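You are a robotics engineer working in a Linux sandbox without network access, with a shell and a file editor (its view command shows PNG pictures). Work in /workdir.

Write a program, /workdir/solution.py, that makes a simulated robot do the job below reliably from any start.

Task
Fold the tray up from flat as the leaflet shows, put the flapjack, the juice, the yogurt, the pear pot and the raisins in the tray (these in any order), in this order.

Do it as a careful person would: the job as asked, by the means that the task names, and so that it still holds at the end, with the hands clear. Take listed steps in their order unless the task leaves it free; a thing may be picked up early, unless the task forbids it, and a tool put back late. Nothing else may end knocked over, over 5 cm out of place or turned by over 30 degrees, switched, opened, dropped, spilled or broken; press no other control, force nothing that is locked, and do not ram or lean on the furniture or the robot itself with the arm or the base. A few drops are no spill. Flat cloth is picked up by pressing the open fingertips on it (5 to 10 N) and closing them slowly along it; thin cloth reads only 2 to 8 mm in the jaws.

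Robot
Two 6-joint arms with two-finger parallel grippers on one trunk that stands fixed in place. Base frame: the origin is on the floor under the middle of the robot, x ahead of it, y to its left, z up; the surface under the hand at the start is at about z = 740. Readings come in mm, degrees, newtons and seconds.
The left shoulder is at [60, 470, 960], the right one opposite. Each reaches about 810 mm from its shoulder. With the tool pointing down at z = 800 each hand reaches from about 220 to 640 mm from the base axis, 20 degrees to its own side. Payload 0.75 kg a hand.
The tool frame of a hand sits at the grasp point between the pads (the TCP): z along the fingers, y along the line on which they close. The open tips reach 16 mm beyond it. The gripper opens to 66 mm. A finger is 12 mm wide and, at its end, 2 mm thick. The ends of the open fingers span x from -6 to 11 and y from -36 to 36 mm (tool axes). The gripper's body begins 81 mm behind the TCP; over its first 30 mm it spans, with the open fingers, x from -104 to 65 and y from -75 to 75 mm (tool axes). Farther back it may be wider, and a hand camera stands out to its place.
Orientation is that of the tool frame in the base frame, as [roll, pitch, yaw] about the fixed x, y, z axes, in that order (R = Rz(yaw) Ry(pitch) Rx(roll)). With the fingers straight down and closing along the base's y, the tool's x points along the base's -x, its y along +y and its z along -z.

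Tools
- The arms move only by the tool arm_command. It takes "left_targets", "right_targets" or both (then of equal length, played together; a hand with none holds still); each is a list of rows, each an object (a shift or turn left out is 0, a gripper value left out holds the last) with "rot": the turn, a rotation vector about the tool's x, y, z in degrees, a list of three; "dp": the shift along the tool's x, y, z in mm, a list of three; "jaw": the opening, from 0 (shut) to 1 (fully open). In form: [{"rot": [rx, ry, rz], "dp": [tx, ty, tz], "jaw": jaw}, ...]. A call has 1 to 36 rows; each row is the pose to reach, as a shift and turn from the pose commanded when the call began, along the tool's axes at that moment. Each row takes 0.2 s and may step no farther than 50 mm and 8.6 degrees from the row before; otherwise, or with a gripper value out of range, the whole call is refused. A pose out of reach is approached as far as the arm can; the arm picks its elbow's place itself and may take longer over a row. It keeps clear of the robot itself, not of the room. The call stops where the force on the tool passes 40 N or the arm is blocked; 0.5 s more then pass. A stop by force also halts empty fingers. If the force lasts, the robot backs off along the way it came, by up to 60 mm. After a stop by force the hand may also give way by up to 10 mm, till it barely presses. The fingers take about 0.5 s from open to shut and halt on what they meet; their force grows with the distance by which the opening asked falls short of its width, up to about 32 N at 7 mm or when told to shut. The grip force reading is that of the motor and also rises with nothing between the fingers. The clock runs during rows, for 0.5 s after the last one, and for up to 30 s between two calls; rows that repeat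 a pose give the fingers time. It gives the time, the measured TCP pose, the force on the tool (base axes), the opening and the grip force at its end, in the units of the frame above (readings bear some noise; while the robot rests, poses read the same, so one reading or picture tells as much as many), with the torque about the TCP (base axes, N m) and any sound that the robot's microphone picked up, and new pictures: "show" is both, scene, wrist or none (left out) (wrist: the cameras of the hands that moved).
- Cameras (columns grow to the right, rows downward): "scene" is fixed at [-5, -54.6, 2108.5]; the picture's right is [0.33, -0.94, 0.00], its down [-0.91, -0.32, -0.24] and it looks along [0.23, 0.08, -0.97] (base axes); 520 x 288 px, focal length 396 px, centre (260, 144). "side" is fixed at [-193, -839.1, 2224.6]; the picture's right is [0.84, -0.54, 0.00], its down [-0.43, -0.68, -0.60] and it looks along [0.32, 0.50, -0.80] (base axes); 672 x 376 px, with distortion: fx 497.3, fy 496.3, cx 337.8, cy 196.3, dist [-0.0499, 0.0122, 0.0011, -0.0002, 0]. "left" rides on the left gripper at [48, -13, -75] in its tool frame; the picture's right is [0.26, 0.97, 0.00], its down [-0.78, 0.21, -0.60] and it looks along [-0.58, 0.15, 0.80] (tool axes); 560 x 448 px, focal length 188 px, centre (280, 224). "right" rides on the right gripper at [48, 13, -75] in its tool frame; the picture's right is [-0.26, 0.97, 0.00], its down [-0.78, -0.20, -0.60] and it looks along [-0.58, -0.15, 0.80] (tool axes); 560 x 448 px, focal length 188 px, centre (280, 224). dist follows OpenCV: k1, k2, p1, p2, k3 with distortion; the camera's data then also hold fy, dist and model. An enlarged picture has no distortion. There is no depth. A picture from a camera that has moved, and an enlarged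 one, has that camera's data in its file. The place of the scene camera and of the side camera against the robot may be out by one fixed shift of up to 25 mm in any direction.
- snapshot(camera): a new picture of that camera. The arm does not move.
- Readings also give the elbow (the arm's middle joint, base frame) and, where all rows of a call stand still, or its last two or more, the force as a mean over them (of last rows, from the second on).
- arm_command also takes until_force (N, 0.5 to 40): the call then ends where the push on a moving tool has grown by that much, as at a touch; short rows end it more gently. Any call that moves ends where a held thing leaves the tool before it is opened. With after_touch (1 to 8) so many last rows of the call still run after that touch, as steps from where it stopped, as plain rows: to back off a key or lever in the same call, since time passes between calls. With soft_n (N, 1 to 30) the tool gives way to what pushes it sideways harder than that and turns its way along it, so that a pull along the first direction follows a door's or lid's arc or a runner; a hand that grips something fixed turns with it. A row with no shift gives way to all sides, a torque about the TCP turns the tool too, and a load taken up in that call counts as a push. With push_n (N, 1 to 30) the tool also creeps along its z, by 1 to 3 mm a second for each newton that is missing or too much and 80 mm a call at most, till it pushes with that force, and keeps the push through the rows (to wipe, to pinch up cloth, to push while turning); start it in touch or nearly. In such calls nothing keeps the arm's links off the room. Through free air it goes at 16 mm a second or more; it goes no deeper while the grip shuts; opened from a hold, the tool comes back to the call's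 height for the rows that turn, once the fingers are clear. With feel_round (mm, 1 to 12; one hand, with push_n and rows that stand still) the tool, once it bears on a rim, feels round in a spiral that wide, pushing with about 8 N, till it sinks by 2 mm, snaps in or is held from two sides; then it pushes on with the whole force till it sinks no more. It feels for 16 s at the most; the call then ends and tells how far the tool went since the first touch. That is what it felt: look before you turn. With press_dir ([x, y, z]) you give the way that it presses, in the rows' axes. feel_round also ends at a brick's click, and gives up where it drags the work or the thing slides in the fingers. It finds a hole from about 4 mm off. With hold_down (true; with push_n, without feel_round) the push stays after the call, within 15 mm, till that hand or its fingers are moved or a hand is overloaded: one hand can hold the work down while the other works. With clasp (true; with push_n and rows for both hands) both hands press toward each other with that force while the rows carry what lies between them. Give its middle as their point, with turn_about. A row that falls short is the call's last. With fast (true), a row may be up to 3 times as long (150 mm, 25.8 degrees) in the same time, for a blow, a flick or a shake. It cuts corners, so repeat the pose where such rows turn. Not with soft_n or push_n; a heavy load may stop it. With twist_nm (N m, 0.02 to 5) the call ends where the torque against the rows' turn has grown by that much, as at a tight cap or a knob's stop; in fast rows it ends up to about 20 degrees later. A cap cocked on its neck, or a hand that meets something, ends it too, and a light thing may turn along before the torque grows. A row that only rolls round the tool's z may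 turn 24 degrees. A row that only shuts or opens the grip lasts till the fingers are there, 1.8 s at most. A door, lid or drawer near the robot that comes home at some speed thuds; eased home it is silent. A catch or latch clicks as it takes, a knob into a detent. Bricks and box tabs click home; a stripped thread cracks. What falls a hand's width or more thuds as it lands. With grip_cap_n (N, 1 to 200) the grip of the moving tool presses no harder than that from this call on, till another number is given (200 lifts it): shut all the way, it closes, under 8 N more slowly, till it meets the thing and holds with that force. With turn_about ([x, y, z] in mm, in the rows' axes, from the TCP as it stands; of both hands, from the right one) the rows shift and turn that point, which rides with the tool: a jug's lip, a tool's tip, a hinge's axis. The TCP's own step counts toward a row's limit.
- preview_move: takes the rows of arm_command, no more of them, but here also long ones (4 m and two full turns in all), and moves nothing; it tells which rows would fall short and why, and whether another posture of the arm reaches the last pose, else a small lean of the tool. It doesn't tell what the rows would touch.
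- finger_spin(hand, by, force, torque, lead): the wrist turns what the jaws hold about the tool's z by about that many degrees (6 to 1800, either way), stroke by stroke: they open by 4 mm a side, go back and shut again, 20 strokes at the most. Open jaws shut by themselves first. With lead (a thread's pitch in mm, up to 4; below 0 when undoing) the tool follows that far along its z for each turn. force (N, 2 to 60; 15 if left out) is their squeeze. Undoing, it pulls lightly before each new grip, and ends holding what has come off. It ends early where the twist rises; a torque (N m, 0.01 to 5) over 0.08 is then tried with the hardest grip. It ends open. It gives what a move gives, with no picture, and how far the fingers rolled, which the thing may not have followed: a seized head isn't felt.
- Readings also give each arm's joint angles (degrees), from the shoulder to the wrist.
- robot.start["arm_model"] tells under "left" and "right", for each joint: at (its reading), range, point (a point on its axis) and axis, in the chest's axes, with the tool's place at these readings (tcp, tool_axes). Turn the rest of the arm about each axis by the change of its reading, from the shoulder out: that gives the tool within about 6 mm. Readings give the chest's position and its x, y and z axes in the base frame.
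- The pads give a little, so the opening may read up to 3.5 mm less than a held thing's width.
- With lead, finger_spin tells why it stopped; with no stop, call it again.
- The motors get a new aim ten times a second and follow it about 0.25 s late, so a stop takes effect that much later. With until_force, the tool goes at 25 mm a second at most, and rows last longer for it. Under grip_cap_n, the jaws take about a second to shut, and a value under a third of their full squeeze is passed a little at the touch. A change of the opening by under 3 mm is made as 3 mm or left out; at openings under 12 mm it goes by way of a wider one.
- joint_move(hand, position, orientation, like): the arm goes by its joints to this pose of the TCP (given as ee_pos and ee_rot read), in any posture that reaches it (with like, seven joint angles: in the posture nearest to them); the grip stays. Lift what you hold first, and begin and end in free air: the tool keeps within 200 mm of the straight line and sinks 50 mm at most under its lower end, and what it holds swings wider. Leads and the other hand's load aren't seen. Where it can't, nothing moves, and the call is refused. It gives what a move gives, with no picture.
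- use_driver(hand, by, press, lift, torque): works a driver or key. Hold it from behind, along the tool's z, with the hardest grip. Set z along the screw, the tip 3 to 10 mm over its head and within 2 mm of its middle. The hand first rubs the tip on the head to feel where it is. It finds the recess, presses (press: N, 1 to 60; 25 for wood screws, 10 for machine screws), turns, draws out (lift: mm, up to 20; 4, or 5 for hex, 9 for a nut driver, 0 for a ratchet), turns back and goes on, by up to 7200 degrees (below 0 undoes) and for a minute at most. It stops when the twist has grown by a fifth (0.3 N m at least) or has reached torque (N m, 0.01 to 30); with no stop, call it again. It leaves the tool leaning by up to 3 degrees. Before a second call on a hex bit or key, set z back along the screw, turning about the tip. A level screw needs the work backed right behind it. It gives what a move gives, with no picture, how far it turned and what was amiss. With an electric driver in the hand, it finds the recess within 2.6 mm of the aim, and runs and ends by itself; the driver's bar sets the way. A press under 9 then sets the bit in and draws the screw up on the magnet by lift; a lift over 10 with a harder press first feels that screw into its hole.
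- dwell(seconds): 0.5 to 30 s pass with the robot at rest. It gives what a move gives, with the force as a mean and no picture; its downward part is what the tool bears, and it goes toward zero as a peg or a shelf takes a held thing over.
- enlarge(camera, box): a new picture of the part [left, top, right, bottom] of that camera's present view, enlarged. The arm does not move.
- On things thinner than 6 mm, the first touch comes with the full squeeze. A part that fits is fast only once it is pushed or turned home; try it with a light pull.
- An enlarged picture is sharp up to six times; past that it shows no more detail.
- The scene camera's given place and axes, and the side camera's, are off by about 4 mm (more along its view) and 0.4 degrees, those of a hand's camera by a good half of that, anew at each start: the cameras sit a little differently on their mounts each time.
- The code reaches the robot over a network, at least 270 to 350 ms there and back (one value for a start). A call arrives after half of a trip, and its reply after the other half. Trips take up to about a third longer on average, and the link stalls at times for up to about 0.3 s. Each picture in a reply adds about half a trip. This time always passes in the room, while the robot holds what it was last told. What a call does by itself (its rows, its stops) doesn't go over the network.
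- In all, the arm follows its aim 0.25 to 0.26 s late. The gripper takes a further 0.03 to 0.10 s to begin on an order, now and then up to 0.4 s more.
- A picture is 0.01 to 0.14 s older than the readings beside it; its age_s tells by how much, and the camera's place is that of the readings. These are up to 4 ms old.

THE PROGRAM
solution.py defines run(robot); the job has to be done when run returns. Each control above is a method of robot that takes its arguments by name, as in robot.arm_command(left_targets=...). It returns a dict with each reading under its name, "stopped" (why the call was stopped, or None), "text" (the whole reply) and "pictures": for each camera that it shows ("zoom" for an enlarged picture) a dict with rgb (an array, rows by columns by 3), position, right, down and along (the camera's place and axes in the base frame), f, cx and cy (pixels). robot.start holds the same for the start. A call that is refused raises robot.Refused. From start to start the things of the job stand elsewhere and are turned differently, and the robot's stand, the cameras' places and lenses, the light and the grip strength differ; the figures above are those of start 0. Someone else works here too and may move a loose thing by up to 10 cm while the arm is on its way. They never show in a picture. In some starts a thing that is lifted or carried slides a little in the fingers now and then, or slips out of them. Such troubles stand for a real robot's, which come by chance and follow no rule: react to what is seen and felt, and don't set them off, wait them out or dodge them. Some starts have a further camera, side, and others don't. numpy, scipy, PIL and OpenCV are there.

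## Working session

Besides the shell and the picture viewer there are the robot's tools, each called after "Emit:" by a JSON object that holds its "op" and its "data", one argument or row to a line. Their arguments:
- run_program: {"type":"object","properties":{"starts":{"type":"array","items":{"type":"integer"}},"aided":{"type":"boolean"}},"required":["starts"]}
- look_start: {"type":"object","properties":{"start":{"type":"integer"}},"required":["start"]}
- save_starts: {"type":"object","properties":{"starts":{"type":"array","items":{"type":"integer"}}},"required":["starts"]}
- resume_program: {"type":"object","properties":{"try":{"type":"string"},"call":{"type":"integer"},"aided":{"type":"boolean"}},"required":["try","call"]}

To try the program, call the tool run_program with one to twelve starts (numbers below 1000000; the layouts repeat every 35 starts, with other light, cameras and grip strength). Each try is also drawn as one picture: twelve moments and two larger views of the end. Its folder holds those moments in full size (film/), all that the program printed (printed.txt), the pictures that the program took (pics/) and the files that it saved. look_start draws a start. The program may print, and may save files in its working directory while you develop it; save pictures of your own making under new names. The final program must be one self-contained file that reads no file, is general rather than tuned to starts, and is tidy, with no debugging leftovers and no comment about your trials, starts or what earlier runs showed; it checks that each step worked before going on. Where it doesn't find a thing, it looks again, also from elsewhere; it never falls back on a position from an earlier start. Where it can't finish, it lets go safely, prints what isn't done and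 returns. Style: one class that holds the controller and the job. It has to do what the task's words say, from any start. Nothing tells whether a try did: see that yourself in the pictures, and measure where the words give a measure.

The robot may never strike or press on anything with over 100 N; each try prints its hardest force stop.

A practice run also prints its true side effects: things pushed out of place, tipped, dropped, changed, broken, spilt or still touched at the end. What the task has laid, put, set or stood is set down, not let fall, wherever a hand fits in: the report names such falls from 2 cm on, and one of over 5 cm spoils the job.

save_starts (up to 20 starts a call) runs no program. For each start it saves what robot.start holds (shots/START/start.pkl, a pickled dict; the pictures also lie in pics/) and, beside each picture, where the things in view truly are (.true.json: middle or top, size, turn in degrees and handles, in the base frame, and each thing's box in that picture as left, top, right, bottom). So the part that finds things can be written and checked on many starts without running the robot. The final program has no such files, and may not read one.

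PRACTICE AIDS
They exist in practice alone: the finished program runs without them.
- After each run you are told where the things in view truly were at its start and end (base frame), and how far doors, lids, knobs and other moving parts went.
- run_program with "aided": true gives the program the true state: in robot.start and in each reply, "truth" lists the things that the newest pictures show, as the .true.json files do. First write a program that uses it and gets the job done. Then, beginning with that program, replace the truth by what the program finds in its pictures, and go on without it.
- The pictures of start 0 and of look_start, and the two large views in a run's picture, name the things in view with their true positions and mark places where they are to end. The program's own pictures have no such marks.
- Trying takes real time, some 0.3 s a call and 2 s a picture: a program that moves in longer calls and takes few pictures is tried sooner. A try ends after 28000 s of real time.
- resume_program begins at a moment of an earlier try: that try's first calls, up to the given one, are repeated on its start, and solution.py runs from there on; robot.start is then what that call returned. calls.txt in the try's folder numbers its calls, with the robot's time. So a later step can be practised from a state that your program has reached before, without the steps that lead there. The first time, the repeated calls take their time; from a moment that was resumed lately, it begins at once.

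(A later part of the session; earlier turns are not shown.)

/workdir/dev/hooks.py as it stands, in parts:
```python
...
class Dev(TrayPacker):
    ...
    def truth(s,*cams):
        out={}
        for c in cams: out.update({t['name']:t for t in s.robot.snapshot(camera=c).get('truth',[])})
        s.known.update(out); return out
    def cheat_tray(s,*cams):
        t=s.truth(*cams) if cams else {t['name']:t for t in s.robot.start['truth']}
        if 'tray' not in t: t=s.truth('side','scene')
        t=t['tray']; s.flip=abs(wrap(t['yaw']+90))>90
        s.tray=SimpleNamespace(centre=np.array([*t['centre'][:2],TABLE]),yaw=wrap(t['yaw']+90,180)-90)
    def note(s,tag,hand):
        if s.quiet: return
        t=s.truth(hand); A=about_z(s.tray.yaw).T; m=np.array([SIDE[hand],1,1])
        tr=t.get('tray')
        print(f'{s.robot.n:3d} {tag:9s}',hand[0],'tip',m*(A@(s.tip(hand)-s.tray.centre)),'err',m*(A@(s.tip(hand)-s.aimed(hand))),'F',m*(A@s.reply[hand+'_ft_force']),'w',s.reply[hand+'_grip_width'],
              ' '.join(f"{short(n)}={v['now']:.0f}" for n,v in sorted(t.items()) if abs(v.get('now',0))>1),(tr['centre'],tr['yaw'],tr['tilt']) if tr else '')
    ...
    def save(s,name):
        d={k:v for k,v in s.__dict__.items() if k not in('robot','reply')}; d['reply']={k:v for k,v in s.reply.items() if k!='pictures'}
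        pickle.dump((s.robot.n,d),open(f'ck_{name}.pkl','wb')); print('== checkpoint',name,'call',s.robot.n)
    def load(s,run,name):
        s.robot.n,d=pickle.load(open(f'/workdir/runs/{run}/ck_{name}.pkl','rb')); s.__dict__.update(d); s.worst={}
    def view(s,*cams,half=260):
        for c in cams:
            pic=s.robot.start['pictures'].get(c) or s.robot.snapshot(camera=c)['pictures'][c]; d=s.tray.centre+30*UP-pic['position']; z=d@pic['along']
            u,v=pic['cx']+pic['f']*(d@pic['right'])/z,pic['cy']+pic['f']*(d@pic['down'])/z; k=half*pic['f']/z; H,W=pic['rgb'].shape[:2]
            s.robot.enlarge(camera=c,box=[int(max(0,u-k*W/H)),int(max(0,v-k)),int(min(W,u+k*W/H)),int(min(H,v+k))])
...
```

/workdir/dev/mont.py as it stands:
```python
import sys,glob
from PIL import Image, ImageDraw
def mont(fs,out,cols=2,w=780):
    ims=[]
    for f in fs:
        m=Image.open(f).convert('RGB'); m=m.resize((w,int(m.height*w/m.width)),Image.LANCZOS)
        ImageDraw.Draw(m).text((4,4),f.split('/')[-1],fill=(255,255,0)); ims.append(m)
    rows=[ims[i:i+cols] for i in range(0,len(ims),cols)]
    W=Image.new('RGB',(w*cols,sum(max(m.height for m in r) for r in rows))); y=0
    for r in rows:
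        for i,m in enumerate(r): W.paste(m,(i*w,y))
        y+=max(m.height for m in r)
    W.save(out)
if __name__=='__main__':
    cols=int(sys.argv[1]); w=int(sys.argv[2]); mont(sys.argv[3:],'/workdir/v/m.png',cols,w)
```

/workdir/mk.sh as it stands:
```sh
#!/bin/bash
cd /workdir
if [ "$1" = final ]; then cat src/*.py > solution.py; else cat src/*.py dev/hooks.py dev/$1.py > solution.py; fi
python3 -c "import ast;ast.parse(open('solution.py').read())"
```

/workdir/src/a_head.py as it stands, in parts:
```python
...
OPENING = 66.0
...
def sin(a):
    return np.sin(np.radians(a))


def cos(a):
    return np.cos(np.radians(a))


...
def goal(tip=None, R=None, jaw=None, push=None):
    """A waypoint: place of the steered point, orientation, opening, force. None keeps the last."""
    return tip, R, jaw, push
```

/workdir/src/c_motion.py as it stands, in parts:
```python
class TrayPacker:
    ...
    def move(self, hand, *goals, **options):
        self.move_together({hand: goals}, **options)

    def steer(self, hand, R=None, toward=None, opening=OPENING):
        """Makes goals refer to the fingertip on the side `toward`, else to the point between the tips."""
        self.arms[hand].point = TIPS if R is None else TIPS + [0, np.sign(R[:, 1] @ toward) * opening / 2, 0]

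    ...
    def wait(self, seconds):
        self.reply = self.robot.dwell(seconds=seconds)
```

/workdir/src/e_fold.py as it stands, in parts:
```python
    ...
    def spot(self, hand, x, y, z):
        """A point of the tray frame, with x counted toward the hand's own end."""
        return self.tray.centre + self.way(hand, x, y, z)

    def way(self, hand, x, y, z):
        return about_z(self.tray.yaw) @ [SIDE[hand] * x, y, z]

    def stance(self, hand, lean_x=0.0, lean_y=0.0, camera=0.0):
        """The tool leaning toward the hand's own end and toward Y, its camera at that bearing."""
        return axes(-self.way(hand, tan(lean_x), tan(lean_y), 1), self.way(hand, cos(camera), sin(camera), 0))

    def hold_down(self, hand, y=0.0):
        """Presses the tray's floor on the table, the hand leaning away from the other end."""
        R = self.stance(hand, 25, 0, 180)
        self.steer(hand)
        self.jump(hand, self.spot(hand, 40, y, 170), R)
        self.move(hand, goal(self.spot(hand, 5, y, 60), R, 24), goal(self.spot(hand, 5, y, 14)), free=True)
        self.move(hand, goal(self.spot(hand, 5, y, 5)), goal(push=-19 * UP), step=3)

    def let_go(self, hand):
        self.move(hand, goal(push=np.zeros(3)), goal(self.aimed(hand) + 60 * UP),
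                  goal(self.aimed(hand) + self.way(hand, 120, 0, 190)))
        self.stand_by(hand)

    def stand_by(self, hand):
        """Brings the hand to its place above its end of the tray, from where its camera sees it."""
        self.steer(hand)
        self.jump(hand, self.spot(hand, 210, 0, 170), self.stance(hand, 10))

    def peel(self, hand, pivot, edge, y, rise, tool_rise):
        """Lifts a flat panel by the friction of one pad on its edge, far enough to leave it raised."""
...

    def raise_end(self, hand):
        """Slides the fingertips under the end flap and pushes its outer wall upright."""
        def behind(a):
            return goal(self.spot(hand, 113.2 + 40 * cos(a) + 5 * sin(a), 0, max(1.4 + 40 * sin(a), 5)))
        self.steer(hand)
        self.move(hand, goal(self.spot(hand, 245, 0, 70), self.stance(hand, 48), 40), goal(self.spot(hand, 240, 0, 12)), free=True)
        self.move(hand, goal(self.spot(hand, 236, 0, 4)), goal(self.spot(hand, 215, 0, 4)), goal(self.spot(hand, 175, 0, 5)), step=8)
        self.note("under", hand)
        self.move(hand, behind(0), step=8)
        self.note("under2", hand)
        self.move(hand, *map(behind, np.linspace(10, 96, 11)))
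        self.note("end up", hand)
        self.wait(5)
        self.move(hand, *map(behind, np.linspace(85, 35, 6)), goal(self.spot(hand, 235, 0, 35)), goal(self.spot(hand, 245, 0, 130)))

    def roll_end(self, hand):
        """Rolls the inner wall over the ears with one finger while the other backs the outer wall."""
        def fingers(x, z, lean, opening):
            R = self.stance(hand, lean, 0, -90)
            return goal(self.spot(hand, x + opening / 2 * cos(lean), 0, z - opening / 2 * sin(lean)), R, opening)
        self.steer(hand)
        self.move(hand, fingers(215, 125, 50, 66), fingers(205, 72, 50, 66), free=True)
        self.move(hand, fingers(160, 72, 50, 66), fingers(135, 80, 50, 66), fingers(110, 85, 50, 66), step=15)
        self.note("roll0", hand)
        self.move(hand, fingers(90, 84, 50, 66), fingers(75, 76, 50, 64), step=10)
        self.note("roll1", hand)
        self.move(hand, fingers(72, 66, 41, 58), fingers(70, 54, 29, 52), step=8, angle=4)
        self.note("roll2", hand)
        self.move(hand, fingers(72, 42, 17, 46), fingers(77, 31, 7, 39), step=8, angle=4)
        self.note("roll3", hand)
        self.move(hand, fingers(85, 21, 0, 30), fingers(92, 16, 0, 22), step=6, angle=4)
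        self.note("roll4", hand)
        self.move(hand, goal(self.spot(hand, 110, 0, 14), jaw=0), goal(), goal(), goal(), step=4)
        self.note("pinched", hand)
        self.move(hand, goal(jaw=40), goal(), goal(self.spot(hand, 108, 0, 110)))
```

Emit:
{"op": "run_program", "data": {
  "starts": [31],
  "aided": true
}}

```text
start 31: the program ran to its end; ended at 236 s after 107 calls; force stops 0; side effects: togo is still touched; picture: runs/031_start31/film.png
truly, at the start (base frame, mm): tray middle [396.0, -55.0, 741.0], turned -91.0 degrees; flapjack middle [475.0, -439.0, 751.0], turned 65.0 degrees; tray inside top [400.0, -55.0, 743.0], turned -91.0 degrees; juice middle [430.0, 334.0, 792.0], turned 59.0 degrees; yogurt middle [352.0, -473.0, 783.0], turned -104.0 degrees; pear pot middle [301.0, -353.0, 764.0], turned -169.0 degrees; raisins middle [366.0, 260.0, 776.0], turned 171.0 degrees; tray left outer wall middle [399.0, 85.0, 741.0], turned to 0.0 degrees (shut 90.0, open 0.0); tray right inner wall middle [392.0, -254.0, 741.0], turned to 0.0 degrees (shut 90.0, open 0.0); tray left front ear middle [297.0, 91.0, 741.0], turned to 0.0 degrees (shut 90.0, open 0.0); tray left wall top middle [399.0, 115.0, 741.0], turned to 0.0 degrees (shut 90.0, open 0.0); tray right wall top middle [392.0, -225.0, 741.0], turned to 0.0 degrees (shut 90.0, open 0.0); tray front wall middle [293.0, -53.0, 741.0], turned to 0.0 degrees (shut 90.0, open 0.0); tray left inner wall middle [400.0, 144.0, 741.0], turned to 0.0 degrees (shut 90.0, open 0.0); tray right outer wall middle [393.0, -195.0, 741.0], turned to 0.0 degrees (shut 90.0, open 0.0); tray right front ear middle [291.0, -198.0, 741.0], turned to 0.0 degrees (shut 90.0, open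 0.0)
truly, at the end (base frame, mm): tray middle [388.0, -47.0, 741.0], turned -91.0 degrees; flapjack middle [475.0, -439.0, 751.0], turned 65.0 degrees; tray inside top [392.0, -47.0, 743.0], turned -91.0 degrees; juice middle [430.0, 334.0, 792.0], turned 59.0 degrees; yogurt middle [352.0, -473.0, 783.0], turned -104.0 degrees; pear pot middle [301.0, -353.0, 764.0], turned -169.0 degrees; raisins middle [366.0, 260.0, 776.0], turned 171.0 degrees; tray front wall middle [309.0, -45.0, 768.0], turned to 84.5 degrees (shut 90.0, open 0.0); tray back wall middle [469.0, -48.0, 768.0], turned to 80.5 degrees (shut 90.0, open 0.0); tray right front ear middle [341.0, -160.0, 770.0], turned to 81.7 degrees (shut 90.0, open 0.0); tray right back ear middle [433.0, -163.0, 772.0], turned to 80.3 degrees (shut 90.0, open 0.0); tray right outer wall middle [385.0, -187.0, 742.0], turned to 0.0 degrees (shut 90.0, open 0.0); tray left front ear middle [346.0, 69.0, 770.0], turned to 81.9 degrees (shut 90.0, open 0.0); tray left back ear middle [438.0, 68.0, 772.0], turned to 80.5 degrees (shut 90.0, open 0.0); tray left outer wall middle [391.0, 93.0, 742.0], turned to 0.0 degrees (shut 90.0, open 0.0); tray right wall top middle [385.0, -216.0, 742.0], turned to 0.4 degrees (shut 90.0, open 0.0)
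truly, parts that move: tray left outer wall turns from 90 (shut) to 0 (open) degrees: 0 at the start, 0 to 0.1 on the way, 0 at the end; tray right inner wall turns from 90 (shut) to 0 (open) degrees: 0 at the start, 0 to 0 on the way, -0 at the end; tray left front ear turns from 90 (shut) to 0 (open) degrees: 0 at the start, -11.3 to 144 on the way, 81.9 at the end; tray left wall top turns from 90 (shut) to 0 (open) degrees: 0 at the start, 0 to 0 on the way, -0 at the end; tray right wall top turns from 90 (shut) to 0 (open) degrees: 0 at the start, 0 to 0.4 on the way, 0.4 at the end; tray front wall turns from 90 (shut) to 0 (open) degrees: 0 at the start, 0 to 145.2 on the way, 84.5 at the end; tray left inner wall turns from 90 (shut) to 0 (open) degrees: 0 at the start, 0 to 0 on the way, -0 at the end; tray right outer wall turns from 90 (shut) to 0 (open) degrees: 0 at the start, 0 to 0 on the way, 0 at the end
9    4.2] err [ 0.5  0.6 -0.3] F [-1.3  0.1  4.4] w 43.4 bw=85 lbe=-6 rfe=18 ([389.0, -45.0, 742.0], -92.0, 0)
 53 turned    r tip [152.3 -89.2  22. ] err [ 2.3  1.  -0.5] F [ 4.9 -6.3  2.6] w 43.4 bw=85 fw=50 lbe=-6 rfe=19 ([389.0, -45.0, 741.0], -92.0, 0)
 56 started   r tip [150.  -97.   80.6] err [ 0.   2.  -2.2] F [ 0.3 -0.3 -4.2] w 56.4 bw=85 fw=21 lbe=-6 rfe=20 ([389.0, -45.0, 741.0], -92.0, 0)
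== checkpoint started-1 call 56
 58 behind    r tip [  92.4 -140.     6.7] err [ 0.4 -0.4  0.7] F [-1.3  0.5  2.1] w 64.5 bw=85 fw=21 lbe=-6 rfe=20 ([389.0, -44.0, 741.0], -92.0, 0)
 60 upright   r tip [ 90.3 -84.9  41.6] err [-1.7 -5.5 -0.7] F [ 2.3 -8.   1.4] w 65.3 bw=85 fw=80 lbe=-6 rbe=-11 rfe=20 ([389.0, -44.0, 741.0], -92.0, 0)
 62 fork      r tip [ 89.7 -86.8  44.8] err [-5.3 -2.8  3.8] F [-7.8  0.1  0. ] w 65.3 bw=85 fw=88 lbe=-6 rfe=-33 ([389.0, -44.0, 741.0], -92.0, 0)
 65 over      r tip [ 91.8 -46.9  25.8] err [-0.2 -4.3  1.4] F [  9.1 -12.4  14. ] w 65.7 bw=85 fw=143 lbe=-6 rbe=-11 rfe=-20 ([389.0, -44.0, 741.0], -92.0, 0)
 68 raised    r tip [ 110.5 -110.   110.6] err [ 0.5 -0.   0.6] F [-3.7  2.8 -3. ] w 64.5 bw=85 fw=86 lbe=-6 rbe=-11 rfe=-9 ([389.0, -44.0, 741.0], -92.0, 0)
== checkpoint walls call 69
 73 ear over  r tip [76.6 43.2 30.9] err [ 0.   1.  -1.1] F [ 3.7 -3.4  1.9] w 0.0 bw=84 fw=86 lbe=-6 rbe=141 rfe=-9 ([389.0, -44.0, 741.0], -92.0, 0)
 76 ear       r tip [139.8  40.3 103.2] err [-0.   0.9  1.2] F [-0.9  0.8 -1.8] w 0.0 bw=81 fw=86 lbe=-6 rbe=80 rfe=-9 ([389.0, -44.0, 741.0], -92.0, 0)
 80 ear over  r tip [ 77.  -40.7  30.9] err [ 0.4  1.5 -1.1] F [ 3.3 -1.7  3.4] w 0.0 bw=81 fw=87 lbe=-6 rbe=80 rfe=144 ([390.0, -43.0, 741.0], -91.0, 0)
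 83 ear       r tip [141.3 -39.1 101.3] err [ 1.5  0.3 -0.7] F [ 0.1 -0.7 -3.5] w 0.0 bw=81 fw=82 lbe=-6 rbe=80 rfe=82 ([390.0, -43.0, 741.0], -91.0, 0)
 94 ear over  l tip [78.  42.1 33. ] err [ 1.4 -0.1  1. ] F [ 5.  -3.5  0.6] w 0.0 bw=84 fw=82 lbe=142 rbe=80 rfe=82 ([388.0, -46.0, 741.0], -91.0, 0)
 97 ear       l tip [139.5  39.8 100.7] err [-0.3  0.4 -1.3] F [ 0.1 -0.2 -2. ] w 0.0 bw=80 fw=82 lbe=80 rbe=80 rfe=82 ([388.0, -46.0, 741.0], -91.0, 0)
101 ear over  l tip [ 78.4 -42.3  30.6] err [ 1.9 -0.2 -1.4] F [ 5.  -3.4  1.7] w 0.0 bw=80 fw=88 lbe=80 lfe=144 rbe=80 rfe=82 ([388.0, -47.0, 741.0], -91.0, 0)
104 ear       l tip [138.5 -38.2 100.5] err [-1.3  1.2 -1.5] F [ 0.5 -0.4 -2.2] w 0.0 bw=80 fw=84 lbe=80 lfe=82 rbe=80 rfe=82 ([388.0, -47.0, 741.0], -91.0, 0)
== checkpoint ears call 105
```

```bash
cd /workdir && head -18 runs/031_start31/printed.txt | cut -c1-190; python3 dev/mont.py 2 700 $(ls runs/031_start31/pics/*zoom.png) $(ls runs/031_start31/pics/*_left.png | tail -1) $(ls runs/031_start31/pics/*_right.png | tail -1)
```

```text
  9 peel in   r tip [181.5  99.1  -0.1] err [-1.   2.1  1.9] F [ 7.8 -3.4 -0.6] w 66.0  ([393.0, -50.0, 741.0], -91.0, 0)
 11 peel up   r tip [163.8  98.2  47.1] err [ 1.5  1.2 -4.5] F [ 9.4 -5.2  3.8] w 66.0 rbe=42 ([393.0, -49.0, 741.0], -91.0, 0)
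 16 pinch     r tip [151.6 100.9   1.6] err [ 1.6 -0.6 -2.9] F [ 1.6 -1.7  2.4] w 43.6 rbe=16 ([392.0, -49.0, 741.0], -91.0, 0)
 18 turned    r tip [150.3  91.   21.9] err [ 0.3  0.8 -0.6] F [-1.5  4.6 -0.4] w 43.6 bw=50 rbe=17 ([392.0, -49.0, 741.0], -91.0, 0)
 21 started   r tip [149.  101.   80.2] err [-1.   1.1 -2.6] F [ 0.1 -0.2 -3.3] w 55.5 bw=22 rbe=19 ([392.0, -49.0, 741.0], -91.0, 0)
== checkpoint started1 call 21
 23 behind    r tip [ 92.9 138.1   3.6] err [ 0.9 -1.5 -2.4] F [-1.4  0.5  0.6] w 64.4 bw=22 rbe=19 ([392.0, -49.0, 741.0], -91.0, 0)
 25 upright   r tip [94.3 83.1 37.1] err [ 2.3  3.7 -5.2] F [-4.8  9.7 -5.4] w 65.1 bw=82 rbe=19 ([392.0, -49.0, 741.0], -91.0, 0)
 27 fork      r tip [90.8 87.7 45.9] err [-4.2  3.7  4.9] F [-2.   0.1  2.5] w 64.7 bw=87 rbe=-35 ([391.0, -49.0, 741.0], -91.0, 0)
 30 over      r tip [93.2 47.2 28.1] err [1.2 4.6 3.7] F [-0.3  5.6 14.1] w 64.4 bw=142 lbe=-14 rbe=-17 ([391.0, -49.0, 741.0], -91.0, 0)
 33 raised    r tip [110.2 109.7 106. ] err [ 0.2 -0.3 -4. ] F [ 0.1  0.3 -3.3] w 64.4 bw=85 lbe=-6 rbe=-11 ([391.0, -49.0, 741.0], -91.0, 0)
 44 peel in   r tip [179.5 -94.9   0.3] err [-3.   2.1  2.3] F [ 7.3 -3.9 -1.1] w 65.4 bw=85 lbe=-6 ([389.0, -45.0, 741.0], -92.0, 0)
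 46 peel up   r tip [159.5 -95.7  50.5] err [-2.8  1.3 -1.1] F [ 9.2 -2.   3.4] w 65.1 bw=85 lbe=-6 rfe=45 ([389.0, -45.0, 741.0], -92.0, 0)
 51 pinch     r tip [ 150.5 -100.9    4.2] err [ 0.5  0.6 -0.3] F [-1.3  0.1  4.4] w 43.4 bw=85 lbe=-6 rfe=18 ([389.0, -45.0, 742.0], -92.0, 0)
 53 turned    r tip [152.3 -89.2  22. ] err [ 2.3  1.  -0.5] F [ 4.9 -6.3  2.6] w 43.4 bw=85 fw=50 lbe=-6 rfe=19 ([389.0, -45.0, 741.0], -92.0, 0)
 56 started   r tip [150.  -97.   80.6] err [ 0.   2.  -2.2] F [ 0.3 -0.3 -4.2] w 56.4 bw=85 fw=21 lbe=-6 rfe=20 ([389.0, -45.0, 741.0], -92.0, 0)
== checkpoint started-1 call 56
 58 behind    r tip [  92.4 -140.     6.7] err [ 0.4 -0.4  0.7] F [-1.3  0.5  2.1] w 64.5 bw=85 fw=21 lbe=-6 rfe=20 ([389.0, -44.0, 741.0], -92.0, 0)
```

View /workdir/v/m.png

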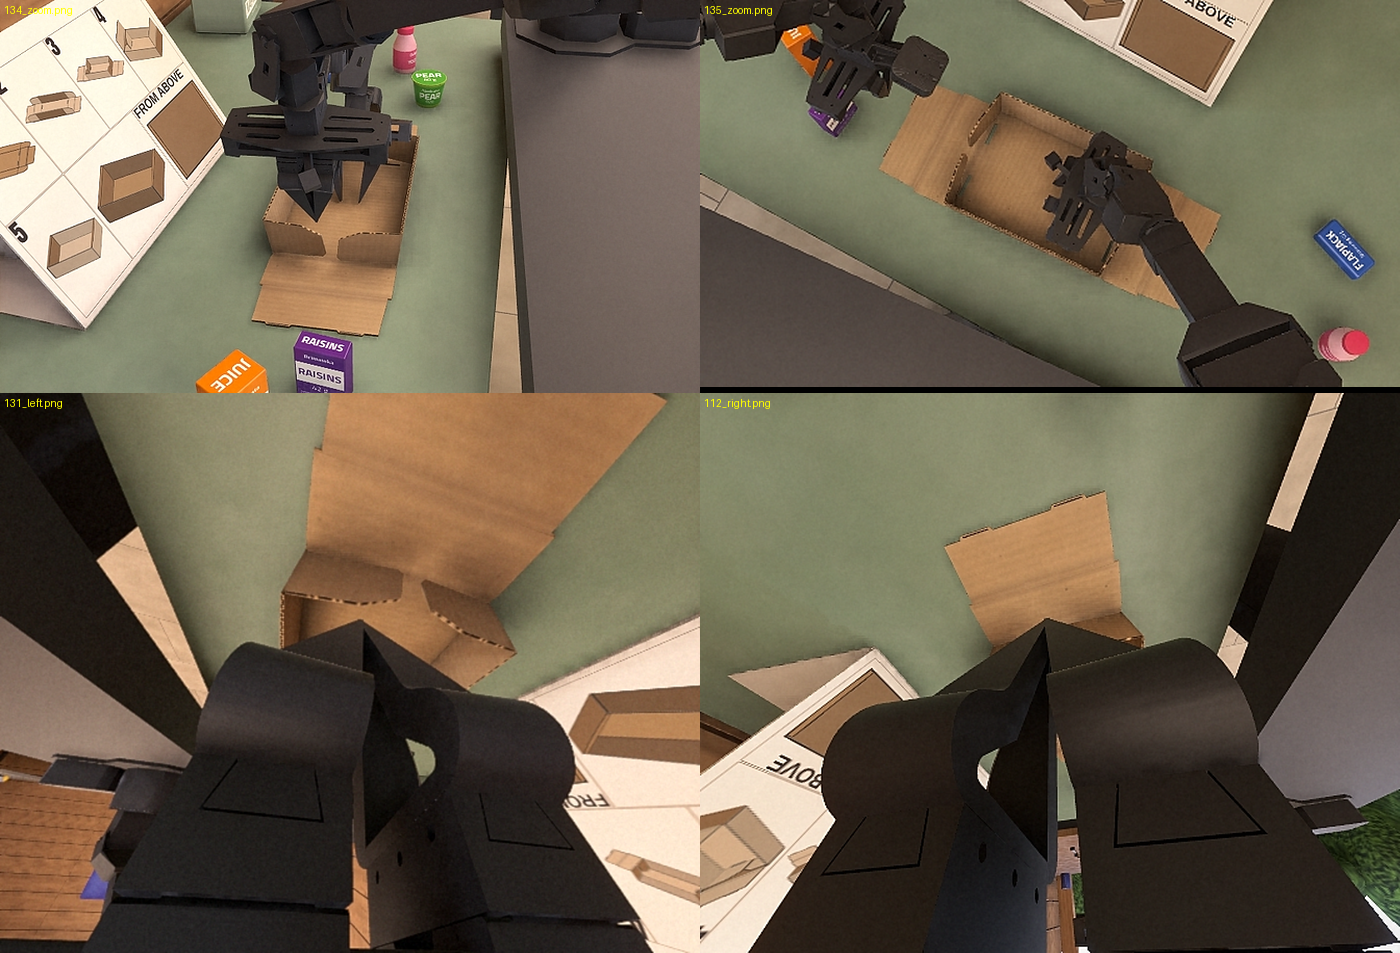

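```bash
cd /workdir && python3 - <<'EOF'
s=open('src/e_fold.py').read()
s=s.replace("def hold_down(self, hand, y=0.0):","def hold_down(self, hand, x, y):").replace("self.spot(hand, 40, y, 170)","self.spot(hand, x + 35, y, 170)").replace("self.spot(hand, 5, y,","self.spot(hand, x, y,")
open('src/e_fold.py','w').write(s)
EOF
cat > dev/f2.py <<'EOF'
def exp(j):
    j.load('031_start31','ears'); h='right'
    j.let_go('right'); j.hold_down('left',30,0); j.cheat_tray(h); j.save('hold')
    j.peel(h,169.7,224.5,0,55,25); j.note('peeled',h); j.save('peeled')
    if j.known['tray right inner wall']['now']<2: return
    j.raise_end(h); j.note('raised',h); j.save('end'); j.cheat_tray(h)
    j.roll_end(h); j.stand_by(h); j.note('done',h); j.save('rolled'); j.view('side','scene')
EOF
./mk.sh f2; sed -n '100,108p' runs/031_start31/calls.txt
```

```text
100 226.1 s arm_command
101 226.5 s snapshot
102 229.5 s dwell
103 232.2 s arm_command
104 232.5 s snapshot
105 234.2 s joint_move
106 234.6 s enlarge
107 235.2 s enlarge
```

Emit:
{"op": "resume_program", "data": {
  "try": "runs/031_start31",
  "call": 105,
  "aided": true
}}

```text
start 31: the program ran to its end; ended at 264 s after 14 calls; force stops 0; side effects: togo is still touched; picture: runs/032_start31/film.png
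truly, at the start (base frame, mm): tray middle [396.0, -55.0, 741.0], turned -91.0 degrees; flapjack middle [475.0, -439.0, 751.0], turned 65.0 degrees; tray inside top [400.0, -55.0, 743.0], turned -91.0 degrees; juice middle [430.0, 334.0, 792.0], turned 59.0 degrees; yogurt middle [352.0, -473.0, 783.0], turned -104.0 degrees; pear pot middle [301.0, -353.0, 764.0], turned -169.0 degrees; raisins middle [366.0, 260.0, 776.0], turned 171.0 degrees; tray left outer wall middle [399.0, 85.0, 741.0], turned to 0.0 degrees (shut 90.0, open 0.0); tray right inner wall middle [392.0, -254.0, 741.0], turned to 0.0 degrees (shut 90.0, open 0.0); tray left front ear middle [297.0, 91.0, 741.0], turned to 0.0 degrees (shut 90.0, open 0.0); tray left wall top middle [399.0, 115.0, 741.0], turned to 0.0 degrees (shut 90.0, open 0.0); tray right wall top middle [392.0, -225.0, 741.0], turned to 0.0 degrees (shut 90.0, open 0.0); tray front wall middle [293.0, -53.0, 741.0], turned to 0.0 degrees (shut 90.0, open 0.0); tray left inner wall middle [400.0, 144.0, 741.0], turned to 0.0 degrees (shut 90.0, open 0.0); tray right outer wall middle [393.0, -195.0, 741.0], turned to 0.0 degrees (shut 90.0, open 0.0); tray right front ear middle [291.0, -198.0, 741.0], turned to 0.0 degrees (shut 90.0, open 0.0)
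truly, at the end (base frame, mm): tray middle [386.0, -41.0, 741.0], turned -91.0 degrees; flapjack middle [475.0, -439.0, 751.0], turned 65.0 degrees; tray inside top [390.0, -41.0, 743.0], turned -91.0 degrees; juice middle [430.0, 334.0, 792.0], turned 59.0 degrees; yogurt middle [352.0, -473.0, 783.0], turned -104.0 degrees; pear pot middle [301.0, -353.0, 764.0], turned -169.0 degrees; raisins middle [366.0, 260.0, 776.0], turned 171.0 degrees; tray back wall middle [467.0, -43.0, 768.0], turned to 80.8 degrees (shut 90.0, open 0.0); tray front wall middle [307.0, -40.0, 768.0], turned to 84.5 degrees (shut 90.0, open 0.0); tray left back ear middle [435.0, 74.0, 772.0], turned to 80.3 degrees (shut 90.0, open 0.0); tray left front ear middle [343.0, 74.0, 770.0], turned to 81.6 degrees (shut 90.0, open 0.0); tray right inner wall middle [383.0, -240.0, 748.0], turned to 1.0 degrees (shut 90.0, open 0.0); tray left outer wall middle [389.0, 99.0, 742.0], turned to 0.1 degrees (shut 90.0, open 0.0); tray right wall top middle [384.0, -211.0, 742.0], turned to 9.9 degrees (shut 90.0, open 0.0); tray right back ear middle [432.0, -158.0, 772.0], turned to 80.4 degrees (shut 90.0, open 0.0); tray right outer wall middle [384.0, -181.0, 742.0], turned to 0.1 degrees (shut 90.0, open 0.0)
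truly, parts that move: tray left outer wall turns from 90 (shut) to 0 (open) degrees: 0 at the start, 0 to 0.1 on the way, 0.1 at the end; tray right inner wall turns from 90 (shut) to 0 (open) degrees: 0 at the start, 0 to 15.7 on the way, 1 at the end; tray left front ear turns from 90 (shut) to 0 (open) degrees: 0 at the start, -11.3 to 144 on the way, 81.6 at the end; tray left wall top turns from 90 (shut) to 0 (open) degrees: 0 at the start, 0 to 0 on the way, -0 at the end; tray right wall top turns from 90 (shut) to 0 (open) degrees: 0 at the start, 0 to 30.8 on the way, 9.9 at the end; tray front wall turns from 90 (shut) to 0 (open) degrees: 0 at the start, 0 to 145.2 on the way, 84.5 at the end; tray left inner wall turns from 90 (shut) to 0 (open) degrees: 0 at the start, 0 to 0 on the way, -0 at the end; tray right outer wall turns from 90 (shut) to 0 (open) degrees: 0 at the start, 0 to 2.8 on the way, 0.1 at the end
== checkpoint hold call 111
115 peel in   r tip [221.4   3.9   0.2] err [-3.1  3.9  2.2] F [ 5.6 -4.4 -1.5] w 66.0 bw=80 fw=84 lbe=80 lfe=82 rbe=80 rfe=82 ([386.0, -41.0, 741.0], -91.0, 0)
117 peel up   r tip [204.8   3.4  42.7] err [ 2.4  3.4 -2.7] F [11.3 -4.8  3.4] w 66.0 bw=81 fw=84 lbe=80 lfe=82 rbe=90 rfe=82 riw=16 row=2 rwt=31 ([386.0, -41.0, 741.0], -91.0, 0)
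119 peeled    r tip [220.6   0.7 103.6] err [-1.8  0.7 -1.9] F [-0.8 -0.  -3.3] w 65.9 bw=81 fw=84 lbe=80 lfe=82 rbe=80 rwt=10 ([386.0, -41.0, 741.0], -91.0, 0)
== checkpoint peeled call 119
```

```bash
cd /workdir && cat > dev/f2.py <<'EOF'
def exp(j):
    j.load('032_start31','peeled'); h='right'
    j.raise_end(h); j.note('raised',h); j.save('end'); j.cheat_tray(h)
    if j.known['tray right outer wall']['now']<20: return
    j.roll_end(h); j.stand_by(h); j.note('done',h); j.save('rolled'); j.view('side','scene')
EOF
./mk.sh f2; tail -2 runs/032_start31/calls.txt
```

```text
118 262.9 s arm_command
119 263.3 s snapshot
```

Emit:
{"op": "resume_program", "data": {
  "try": "runs/032_start31",
  "call": 119,
  "aided": true
}}

```text
start 31: the program ran to its end; ended at 271 s after 2 calls; force stops 1, the hardest at 42 N; side effects: togo is still touched; togo right inner is still touched; picture: runs/033_start31/film.png
truly, at the start (base frame, mm): tray middle [396.0, -55.0, 741.0], turned -91.0 degrees; flapjack middle [475.0, -439.0, 751.0], turned 65.0 degrees; tray inside top [400.0, -55.0, 743.0], turned -91.0 degrees; juice middle [430.0, 334.0, 792.0], turned 59.0 degrees; yogurt middle [352.0, -473.0, 783.0], turned -104.0 degrees; pear pot middle [301.0, -353.0, 764.0], turned -169.0 degrees; raisins middle [366.0, 260.0, 776.0], turned 171.0 degrees; tray left outer wall middle [399.0, 85.0, 741.0], turned to 0.0 degrees (shut 90.0, open 0.0); tray right inner wall middle [392.0, -254.0, 741.0], turned to 0.0 degrees (shut 90.0, open 0.0); tray left front ear middle [297.0, 91.0, 741.0], turned to 0.0 degrees (shut 90.0, open 0.0); tray left wall top middle [399.0, 115.0, 741.0], turned to 0.0 degrees (shut 90.0, open 0.0); tray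 right wall top middle [392.0, -225.0, 741.0], turned to 0.0 degrees (shut 90.0, open 0.0); tray front wall middle [293.0, -53.0, 741.0], turned to 0.0 degrees (shut 90.0, open 0.0); tray left inner wall middle [400.0, 144.0, 741.0], turned to 0.0 degrees (shut 90.0, open 0.0); tray right outer wall middle [393.0, -195.0, 741.0], turned to 0.0 degrees (shut 90.0, open 0.0); tray right front ear middle [291.0, -198.0, 741.0], turned to 0.0 degrees (shut 90.0, open 0.0)
truly, at the end (base frame, mm): tray middle [387.0, -40.0, 741.0], turned -90.0 degrees; flapjack middle [475.0, -439.0, 751.0], turned 65.0 degrees; tray inside top [391.0, -40.0, 743.0], turned -90.0 degrees; juice middle [430.0, 334.0, 792.0], turned 59.0 degrees; yogurt middle [352.0, -473.0, 783.0], turned -104.0 degrees; pear pot middle [301.0, -353.0, 764.0], turned -169.0 degrees; raisins middle [366.0, 260.0, 776.0], turned 171.0 degrees; tray right inner wall middle [386.0, -238.0, 748.0], turned to 1.5 degrees (shut 90.0, open 0.0); tray right wall top middle [386.0, -210.0, 742.0], turned to 10.1 degrees (shut 90.0, open 0.0); tray back wall middle [468.0, -40.0, 768.0], turned to 80.8 degrees (shut 90.0, open 0.0); tray front wall middle [308.0, -39.0, 768.0], turned to 84.5 degrees (shut 90.0, open 0.0); tray left back ear middle [435.0, 76.0, 772.0], turned to 80.2 degrees (shut 90.0, open 0.0); tray left front ear middle [343.0, 75.0, 770.0], turned to 81.6 degrees (shut 90.0, open 0.0); tray right outer wall middle [386.0, -180.0, 742.0], turned to 0.0 degrees (shut 90.0, open 0.0); tray left outer wall middle [388.0, 100.0, 742.0], turned to 0.1 degrees (shut 90.0, open 0.0); tray right back ear middle [433.0, -156.0, 772.0], turned to 80.3 degrees (shut 90.0, open 0.0)
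truly, parts that move: tray left outer wall turns from 90 (shut) to 0 (open) degrees: 0 at the start, 0 to 0.1 on the way, 0.1 at the end; tray right inner wall turns from 90 (shut) to 0 (open) degrees: 0 at the start, 0 to 15.7 on the way, 1.5 at the end; tray left front ear turns from 90 (shut) to 0 (open) degrees: 0 at the start, 0 to 81.9 on the way, 81.6 at the end; tray left wall top turns from 90 (shut) to 0 (open) degrees: 0 at the start, 0 to 0 on the way, -0 at the end; tray right wall top turns from 90 (shut) to 0 (open) degrees: 0 at the start, 0 to 30.8 on the way, 10.1 at the end; tray front wall turns from 90 (shut) to 0 (open) degrees: 0 at the start, 0 to 84.5 on the way, 84.5 at the end; tray left inner wall turns from 90 (shut) to 0 (open) degrees: 0 at the start, 0 to 0 on the way, -0 at the end; tray right outer wall turns from 90 (shut) to 0 (open) degrees: 0 at the start, 0 to 2.8 on the way, 0 at the end
   !! 121 stopped in row 9 (right hand): the force on the tool passed its limit at 42 N (the readings are from after the stop); the commanded pose is now the measured one
SETBACK a move ended early: stopped in row 9 (right hand): the force on the tool passed its limit at 42 N (the readings are from after the stop); the commanded pose is now the measured one
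```

View /workdir/runs/033_start31/film.png

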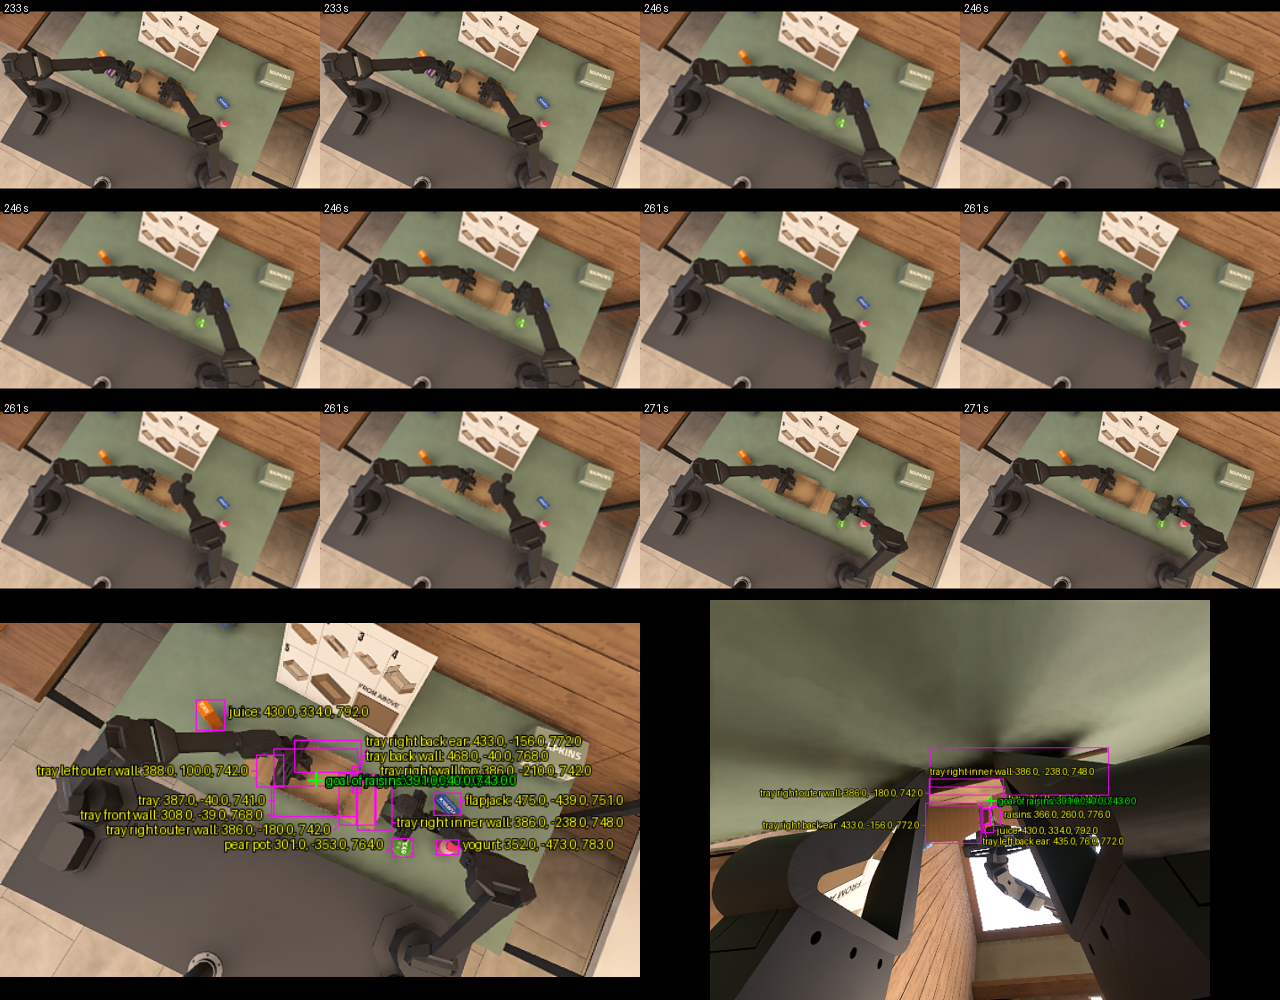

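```bash
cd /workdir && python3 - <<'EOF'
s=open('src/e_fold.py').read()
a=s.index('    def raise_end'); b=s.index('    def roll_end')
s=s[:a]+'''    def raise_end(self, hand):
        """Curls the end flap up with one fingertip, gets under its outer wall and pushes that upright."""
        def around(pivot, r, a):
            return goal(self.spot(hand, pivot + r * cos(a), 0, 1.4 + r * sin(a)))
        R = self.stance(hand, 27, 0, -90)
        self.steer(hand, R, self.way(hand, 1, 0, 0))
        self.move(hand, goal(self.spot(hand, 238, 0, 70), R, OPENING), goal(self.spot(hand, 238, 0, 12)), free=True)
        self.move(hand, goal(self.spot(hand, 234, 0, 5)), goal(self.spot(hand, 220, 0, 5)), step=8)
        self.note("under", hand)
        self.move(hand, *(around(170, r, a) for r, a in zip(np.linspace(48, 36, 10), np.linspace(12, 100, 10))))
        self.note("curled", hand)
        self.move(hand, around(170, 30, 60), around(170, 18, 25), step=10)
        self.note("low", hand)
        self.move(hand, *(around(113.2, r, a) for r, a in ((66, 5), (58, 9), (50, 15), (44, 24))), step=8)
        self.note("under2", hand)
        self.move(hand, *(around(115, 41, a) for a in np.linspace(32, 96, 9)))
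        self.note("end up", hand)
        self.wait(5)
        self.move(hand, *(around(115, 41, a) for a in np.linspace(85, 35, 6)), goal(self.spot(hand, 200, 0, 45)),
                  goal(self.spot(hand, 215, 0, 140)))

'''+s[b:]
open('src/e_fold.py','w').write(s)
EOF
cat > dev/f2.py <<'EOF'
def exp(j):
    j.load('032_start31','hold'); h='right'
    j.peel(h,169.7,224.5,0,65,18); j.note('peeled',h); j.save('peeled'); j.cheat_tray(h)
    j.raise_end(h); j.note('raised',h); j.save('end'); j.cheat_tray(h)
    if j.known['tray right outer wall']['now']<20: return
    j.roll_end(h); j.stand_by(h); j.note('done',h); j.save('rolled'); j.view('side','scene')
EOF
./mk.sh f2
```

```text
(no output)
```

Emit:
{"op": "resume_program", "data": {
  "try": "runs/032_start31",
  "call": 111,
  "aided": true
}}

```text
start 31: the program ran to its end; ended at 306 s after 34 calls; force stops 0; side effects: togo is still touched; togo right side is still touched; togo right inner is still touched; picture: runs/034_start31/film.png
truly, at the start (base frame, mm): tray middle [396.0, -55.0, 741.0], turned -91.0 degrees; flapjack middle [475.0, -439.0, 751.0], turned 65.0 degrees; tray inside top [400.0, -55.0, 743.0], turned -91.0 degrees; juice middle [430.0, 334.0, 792.0], turned 59.0 degrees; yogurt middle [352.0, -473.0, 783.0], turned -104.0 degrees; pear pot middle [301.0, -353.0, 764.0], turned -169.0 degrees; raisins middle [366.0, 260.0, 776.0], turned 171.0 degrees; tray left outer wall middle [399.0, 85.0, 741.0], turned to 0.0 degrees (shut 90.0, open 0.0); tray right inner wall middle [392.0, -254.0, 741.0], turned to 0.0 degrees (shut 90.0, open 0.0); tray left front ear middle [297.0, 91.0, 741.0], turned to 0.0 degrees (shut 90.0, open 0.0); tray left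 wall top middle [399.0, 115.0, 741.0], turned to 0.0 degrees (shut 90.0, open 0.0); tray right wall top middle [392.0, -225.0, 741.0], turned to 0.0 degrees (shut 90.0, open 0.0); tray front wall middle [293.0, -53.0, 741.0], turned to 0.0 degrees (shut 90.0, open 0.0); tray left inner wall middle [400.0, 144.0, 741.0], turned to 0.0 degrees (shut 90.0, open 0.0); tray right outer wall middle [393.0, -195.0, 741.0], turned to 0.0 degrees (shut 90.0, open 0.0); tray right front ear middle [291.0, -198.0, 741.0], turned to 0.0 degrees (shut 90.0, open 0.0)
truly, at the end (base frame, mm): tray middle [386.0, -42.0, 741.0], turned -91.0 degrees; flapjack middle [475.0, -439.0, 751.0], turned 65.0 degrees; tray inside top [390.0, -42.0, 743.0], turned -91.0 degrees; juice middle [430.0, 334.0, 792.0], turned 59.0 degrees; yogurt middle [352.0, -473.0, 783.0], turned -104.0 degrees; pear pot middle [301.0, -353.0, 764.0], turned -169.0 degrees; raisins middle [366.0, 260.0, 776.0], turned 171.0 degrees; tray right wall top middle [384.0, -151.0, 794.0], turned to 98.3 degrees (shut 90.0, open 0.0); tray right inner wall middle [385.0, -138.0, 769.0], turned to 58.8 degrees (shut 90.0, open 0.0); tray right outer wall middle [384.0, -155.0, 768.0], turned to 90.4 degrees (shut 90.0, open 0.0); tray right front ear middle [341.0, -150.0, 769.0], turned to 90.8 degrees (shut 90.0, open 0.0); tray back wall middle [464.0, -43.0, 768.0], turned to 86.4 degrees (shut 90.0, open 0.0); tray left back ear middle [433.0, 73.0, 769.0], turned to 80.3 degrees (shut 90.0, open 0.0); tray front wall middle [308.0, -40.0, 768.0], turned to 86.4 degrees (shut 90.0, open 0.0); tray left front ear middle [344.0, 74.0, 769.0], turned to 81.7 degrees (shut 90.0, open 0.0); tray left outer wall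 middle [389.0, 98.0, 742.0], turned to 0.1 degrees (shut 90.0, open 0.0)
truly, parts that move: tray left outer wall turns from 90 (shut) to 0 (open) degrees: 0 at the start, 0 to 0.1 on the way, 0.1 at the end; tray right inner wall turns from 90 (shut) to 0 (open) degrees: 0 at the start, 0 to 58.8 on the way, 58.8 at the end; tray left front ear turns from 90 (shut) to 0 (open) degrees: 0 at the start, 0 to 81.9 on the way, 81.7 at the end; tray left wall top turns from 90 (shut) to 0 (open) degrees: 0 at the start, 0 to 0 on the way, -0 at the end; tray right wall top turns from 90 (shut) to 0 (open) degrees: 0 at the start, 0 to 98.3 on the way, 98.3 at the end; tray front wall turns from 90 (shut) to 0 (open) degrees: 0 at the start, 0 to 86.4 on the way, 86.4 at the end; tray left inner wall turns from 90 (shut) to 0 (open) degrees: 0 at the start, 0 to 0 on the way, -0 at the end; tray right outer wall turns from 90 (shut) to 0 (open) degrees: 0 at the start, 0 to 91.3 on the way, 90.4 at the end
8  2.7  1.9] F [ 6.1 -2.4 -1. ] w 66.0 bw=80 fw=84 lbe=80 lfe=82 rbe=80 rfe=82 ([387.0, -43.0, 741.0], -91.0, 0)
117 peel up   r tip [195.6   2.5  49. ] err [ 1.4  2.5 -1.4] F [ 8.6 -3.7  4.6] w 66.0 bw=80 fw=84 lbe=80 lfe=82 rbe=84 rfe=82 riw=16 rwt=45 ([387.0, -43.0, 741.0], -91.0, 0)
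119 peeled    r tip [212.8   0.8 109.3] err [-1.5  0.8 -1.1] F [-0.   0.2 -2.2] w 65.9 bw=80 fw=84 lbe=80 lfe=82 rbe=80 rfe=82 riw=2 rwt=18 ([387.0, -43.0, 741.0], -91.0, 0)
== checkpoint peeled call 119
123 under     r tip [218.5   2.6   5.5] err [-1.5  2.6  0.5] F [ 0.7 -2.6  2.2] w 65.9 bw=80 fw=84 lbe=80 lfe=82 rbe=80 rfe=82 riw=2 rwt=18 ([386.0, -43.0, 741.0], -91.0, 0)
125 curled    r tip [168.    3.4  37.7] err [4.3 3.4 0.8] F [ 7.6 -3.8  3.3] w 66.0 bw=80 fw=84 lbe=80 lfe=82 rbe=80 rfe=82 riw=13 row=13 rwt=62 ([386.0, -42.0, 741.0], -91.0, 0)
127 low       r tip [187.2   1.1   9.1] err [0.9 1.1 0.1] F [-0.9  1.3  1.6] w 65.9 bw=80 fw=84 lbe=80 lfe=82 rbe=80 rfe=82 riw=5 row=3 rwt=36 ([386.0, -42.0, 741.0], -91.0, 0)
129 under2    r tip [160.9   3.5  15.2] err [ 7.5  3.5 -4.1] F [ 8.3 -0.7 -3. ] w 66.0 bw=80 fw=84 lbe=80 lfe=82 rbe=80 rfe=82 riw=4 row=23 rwt=36 ([386.0, -42.0, 741.0], -91.0, 0)
131 end up    r tip [112.7   2.6  41.7] err [ 2.   2.6 -0.4] F [ 6.6 -4.5  3.3] w 66.0 bw=80 fw=83 lbe=80 lfe=82 rfe=91 riw=4 row=90 rwt=30 ([386.0, -42.0, 741.0], -91.0, 0)
134 raised    r tip [215.9   2.8 141.4] err [0.9 2.8 1.4] F [-0.1 -0.3 -2.3] w 65.9 bw=80 fw=83 lbe=80 lfe=82 rfe=82 riw=4 rwt=30 ([386.0, -42.0, 741.0], -91.0, 0)
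== checkpoint end call 134
138 roll0     r tip [131.3   1.4  59.1] err [ 0.1  1.4 -0.6] F [ 1.2  0.3 -2.9] w 65.8 bw=80 fw=82 lbe=80 lfe=82 rfe=88 riw=4 row=80 rwt=33 ([386.0, -42.0, 741.0], -91.0, 0)
140 roll1     r tip [96.3  1.6 52.1] err [0.7 1.6 0.7] F [ 4.2 -2.6  2.7] w 65.8 bw=80 fw=82 lbe=80 lfe=82 rfe=94 riw=9 row=91 rwt=52 ([386.0, -42.0, 741.0], -91.0, 0)
142 roll2     r tip [91.   2.4 43.2] err [-1.8  2.4  1.8] F [ 3.8 -5.   5.8] w 52.5 bw=82 fw=82 lbe=80 lfe=82 rfe=98 riw=21 row=91 rwt=70 ([386.0, -42.0, 741.0], -91.0, 0)
144 roll3     r tip [95.7  2.5 31.7] err [-0.7  2.5  3.1] F [ 3.4 -2.2  4.7] w 37.6 bw=86 fw=86 lbe=80 lfe=82 rfe=93 riw=33 row=91 rwt=93 ([386.0, -42.0, 741.0], -91.0, 0)
   !! 145 stopped in row 3 (right hand): the held thing left the tool; the commanded pose is now the measured one
SETBACK a move ended early: stopped in row 3 (right hand): the held thing left the tool; the commanded pose is now the measured one
```

```bash
cd /workdir && python3 - <<'EOF'
s=open('src/e_fold.py').read()
a=s.index('    def roll_end')
s=s[:a]+'''    def roll_end(self, hand):
        """Rolls the inner wall over the ears with one finger while the other backs the outer wall."""
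        def fingers(x, z, lean, opening):
            R = self.stance(hand, lean, 0, -90)
            return goal(self.spot(hand, x + opening / 2 * cos(lean), 0, z - opening / 2 * sin(lean)), R, opening)
        self.steer(hand)
        self.move(hand, fingers(205, 125, 50, 66), fingers(195, 72, 50, 66), free=True)
        self.move(hand, fingers(160, 72, 50, 66), fingers(135, 80, 50, 66), fingers(110, 85, 50, 66), step=15)
        self.note("roll0", hand)
        for way in ((fingers(90, 84, 50, 66), fingers(75, 76, 50, 64)),
                    (fingers(72, 66, 41, 58), fingers(70, 54, 29, 52)),
                    (fingers(72, 42, 17, 46), fingers(77, 31, 7, 39)),
                    (fingers(84, 21, 0, 32),),
                    (fingers(91, 15, 0, 24),),
                    (goal(self.spot(hand, 109.5, 0, 13), jaw=0),)):
            self.squeeze(hand, *way)
            self.note("roll", hand)
        self.wait(1)
        self.note("pinched", hand)
        self.move(hand, goal(jaw=40), goal(), goal(self.spot(hand, 108, 0, 110)))

    def squeeze(self, hand, *way):
        """A move with closing jaws. The robot breaks it off when card yields, so it is taken up again."""
        for _ in range(4):
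            try:
                return self.move(hand, *way, step=7, angle=4)
            except Setback:
                if "left the tool" not in (self.reply["stopped"] or ""):
                    raise
                way = way[-1:]
'''
open('src/e_fold.py','w').write(s)
EOF
cat > dev/f2.py <<'EOF'
def exp(j):
    j.load('034_start31','end'); h='right'
    j.cheat_tray(h)
    j.roll_end(h); j.stand_by(h); j.note('done',h); j.save('rolled'); j.view('side','scene')
    print(j.truth('left','side','scene').keys())
EOF
./mk.sh f2
```

```text
(no output)
```

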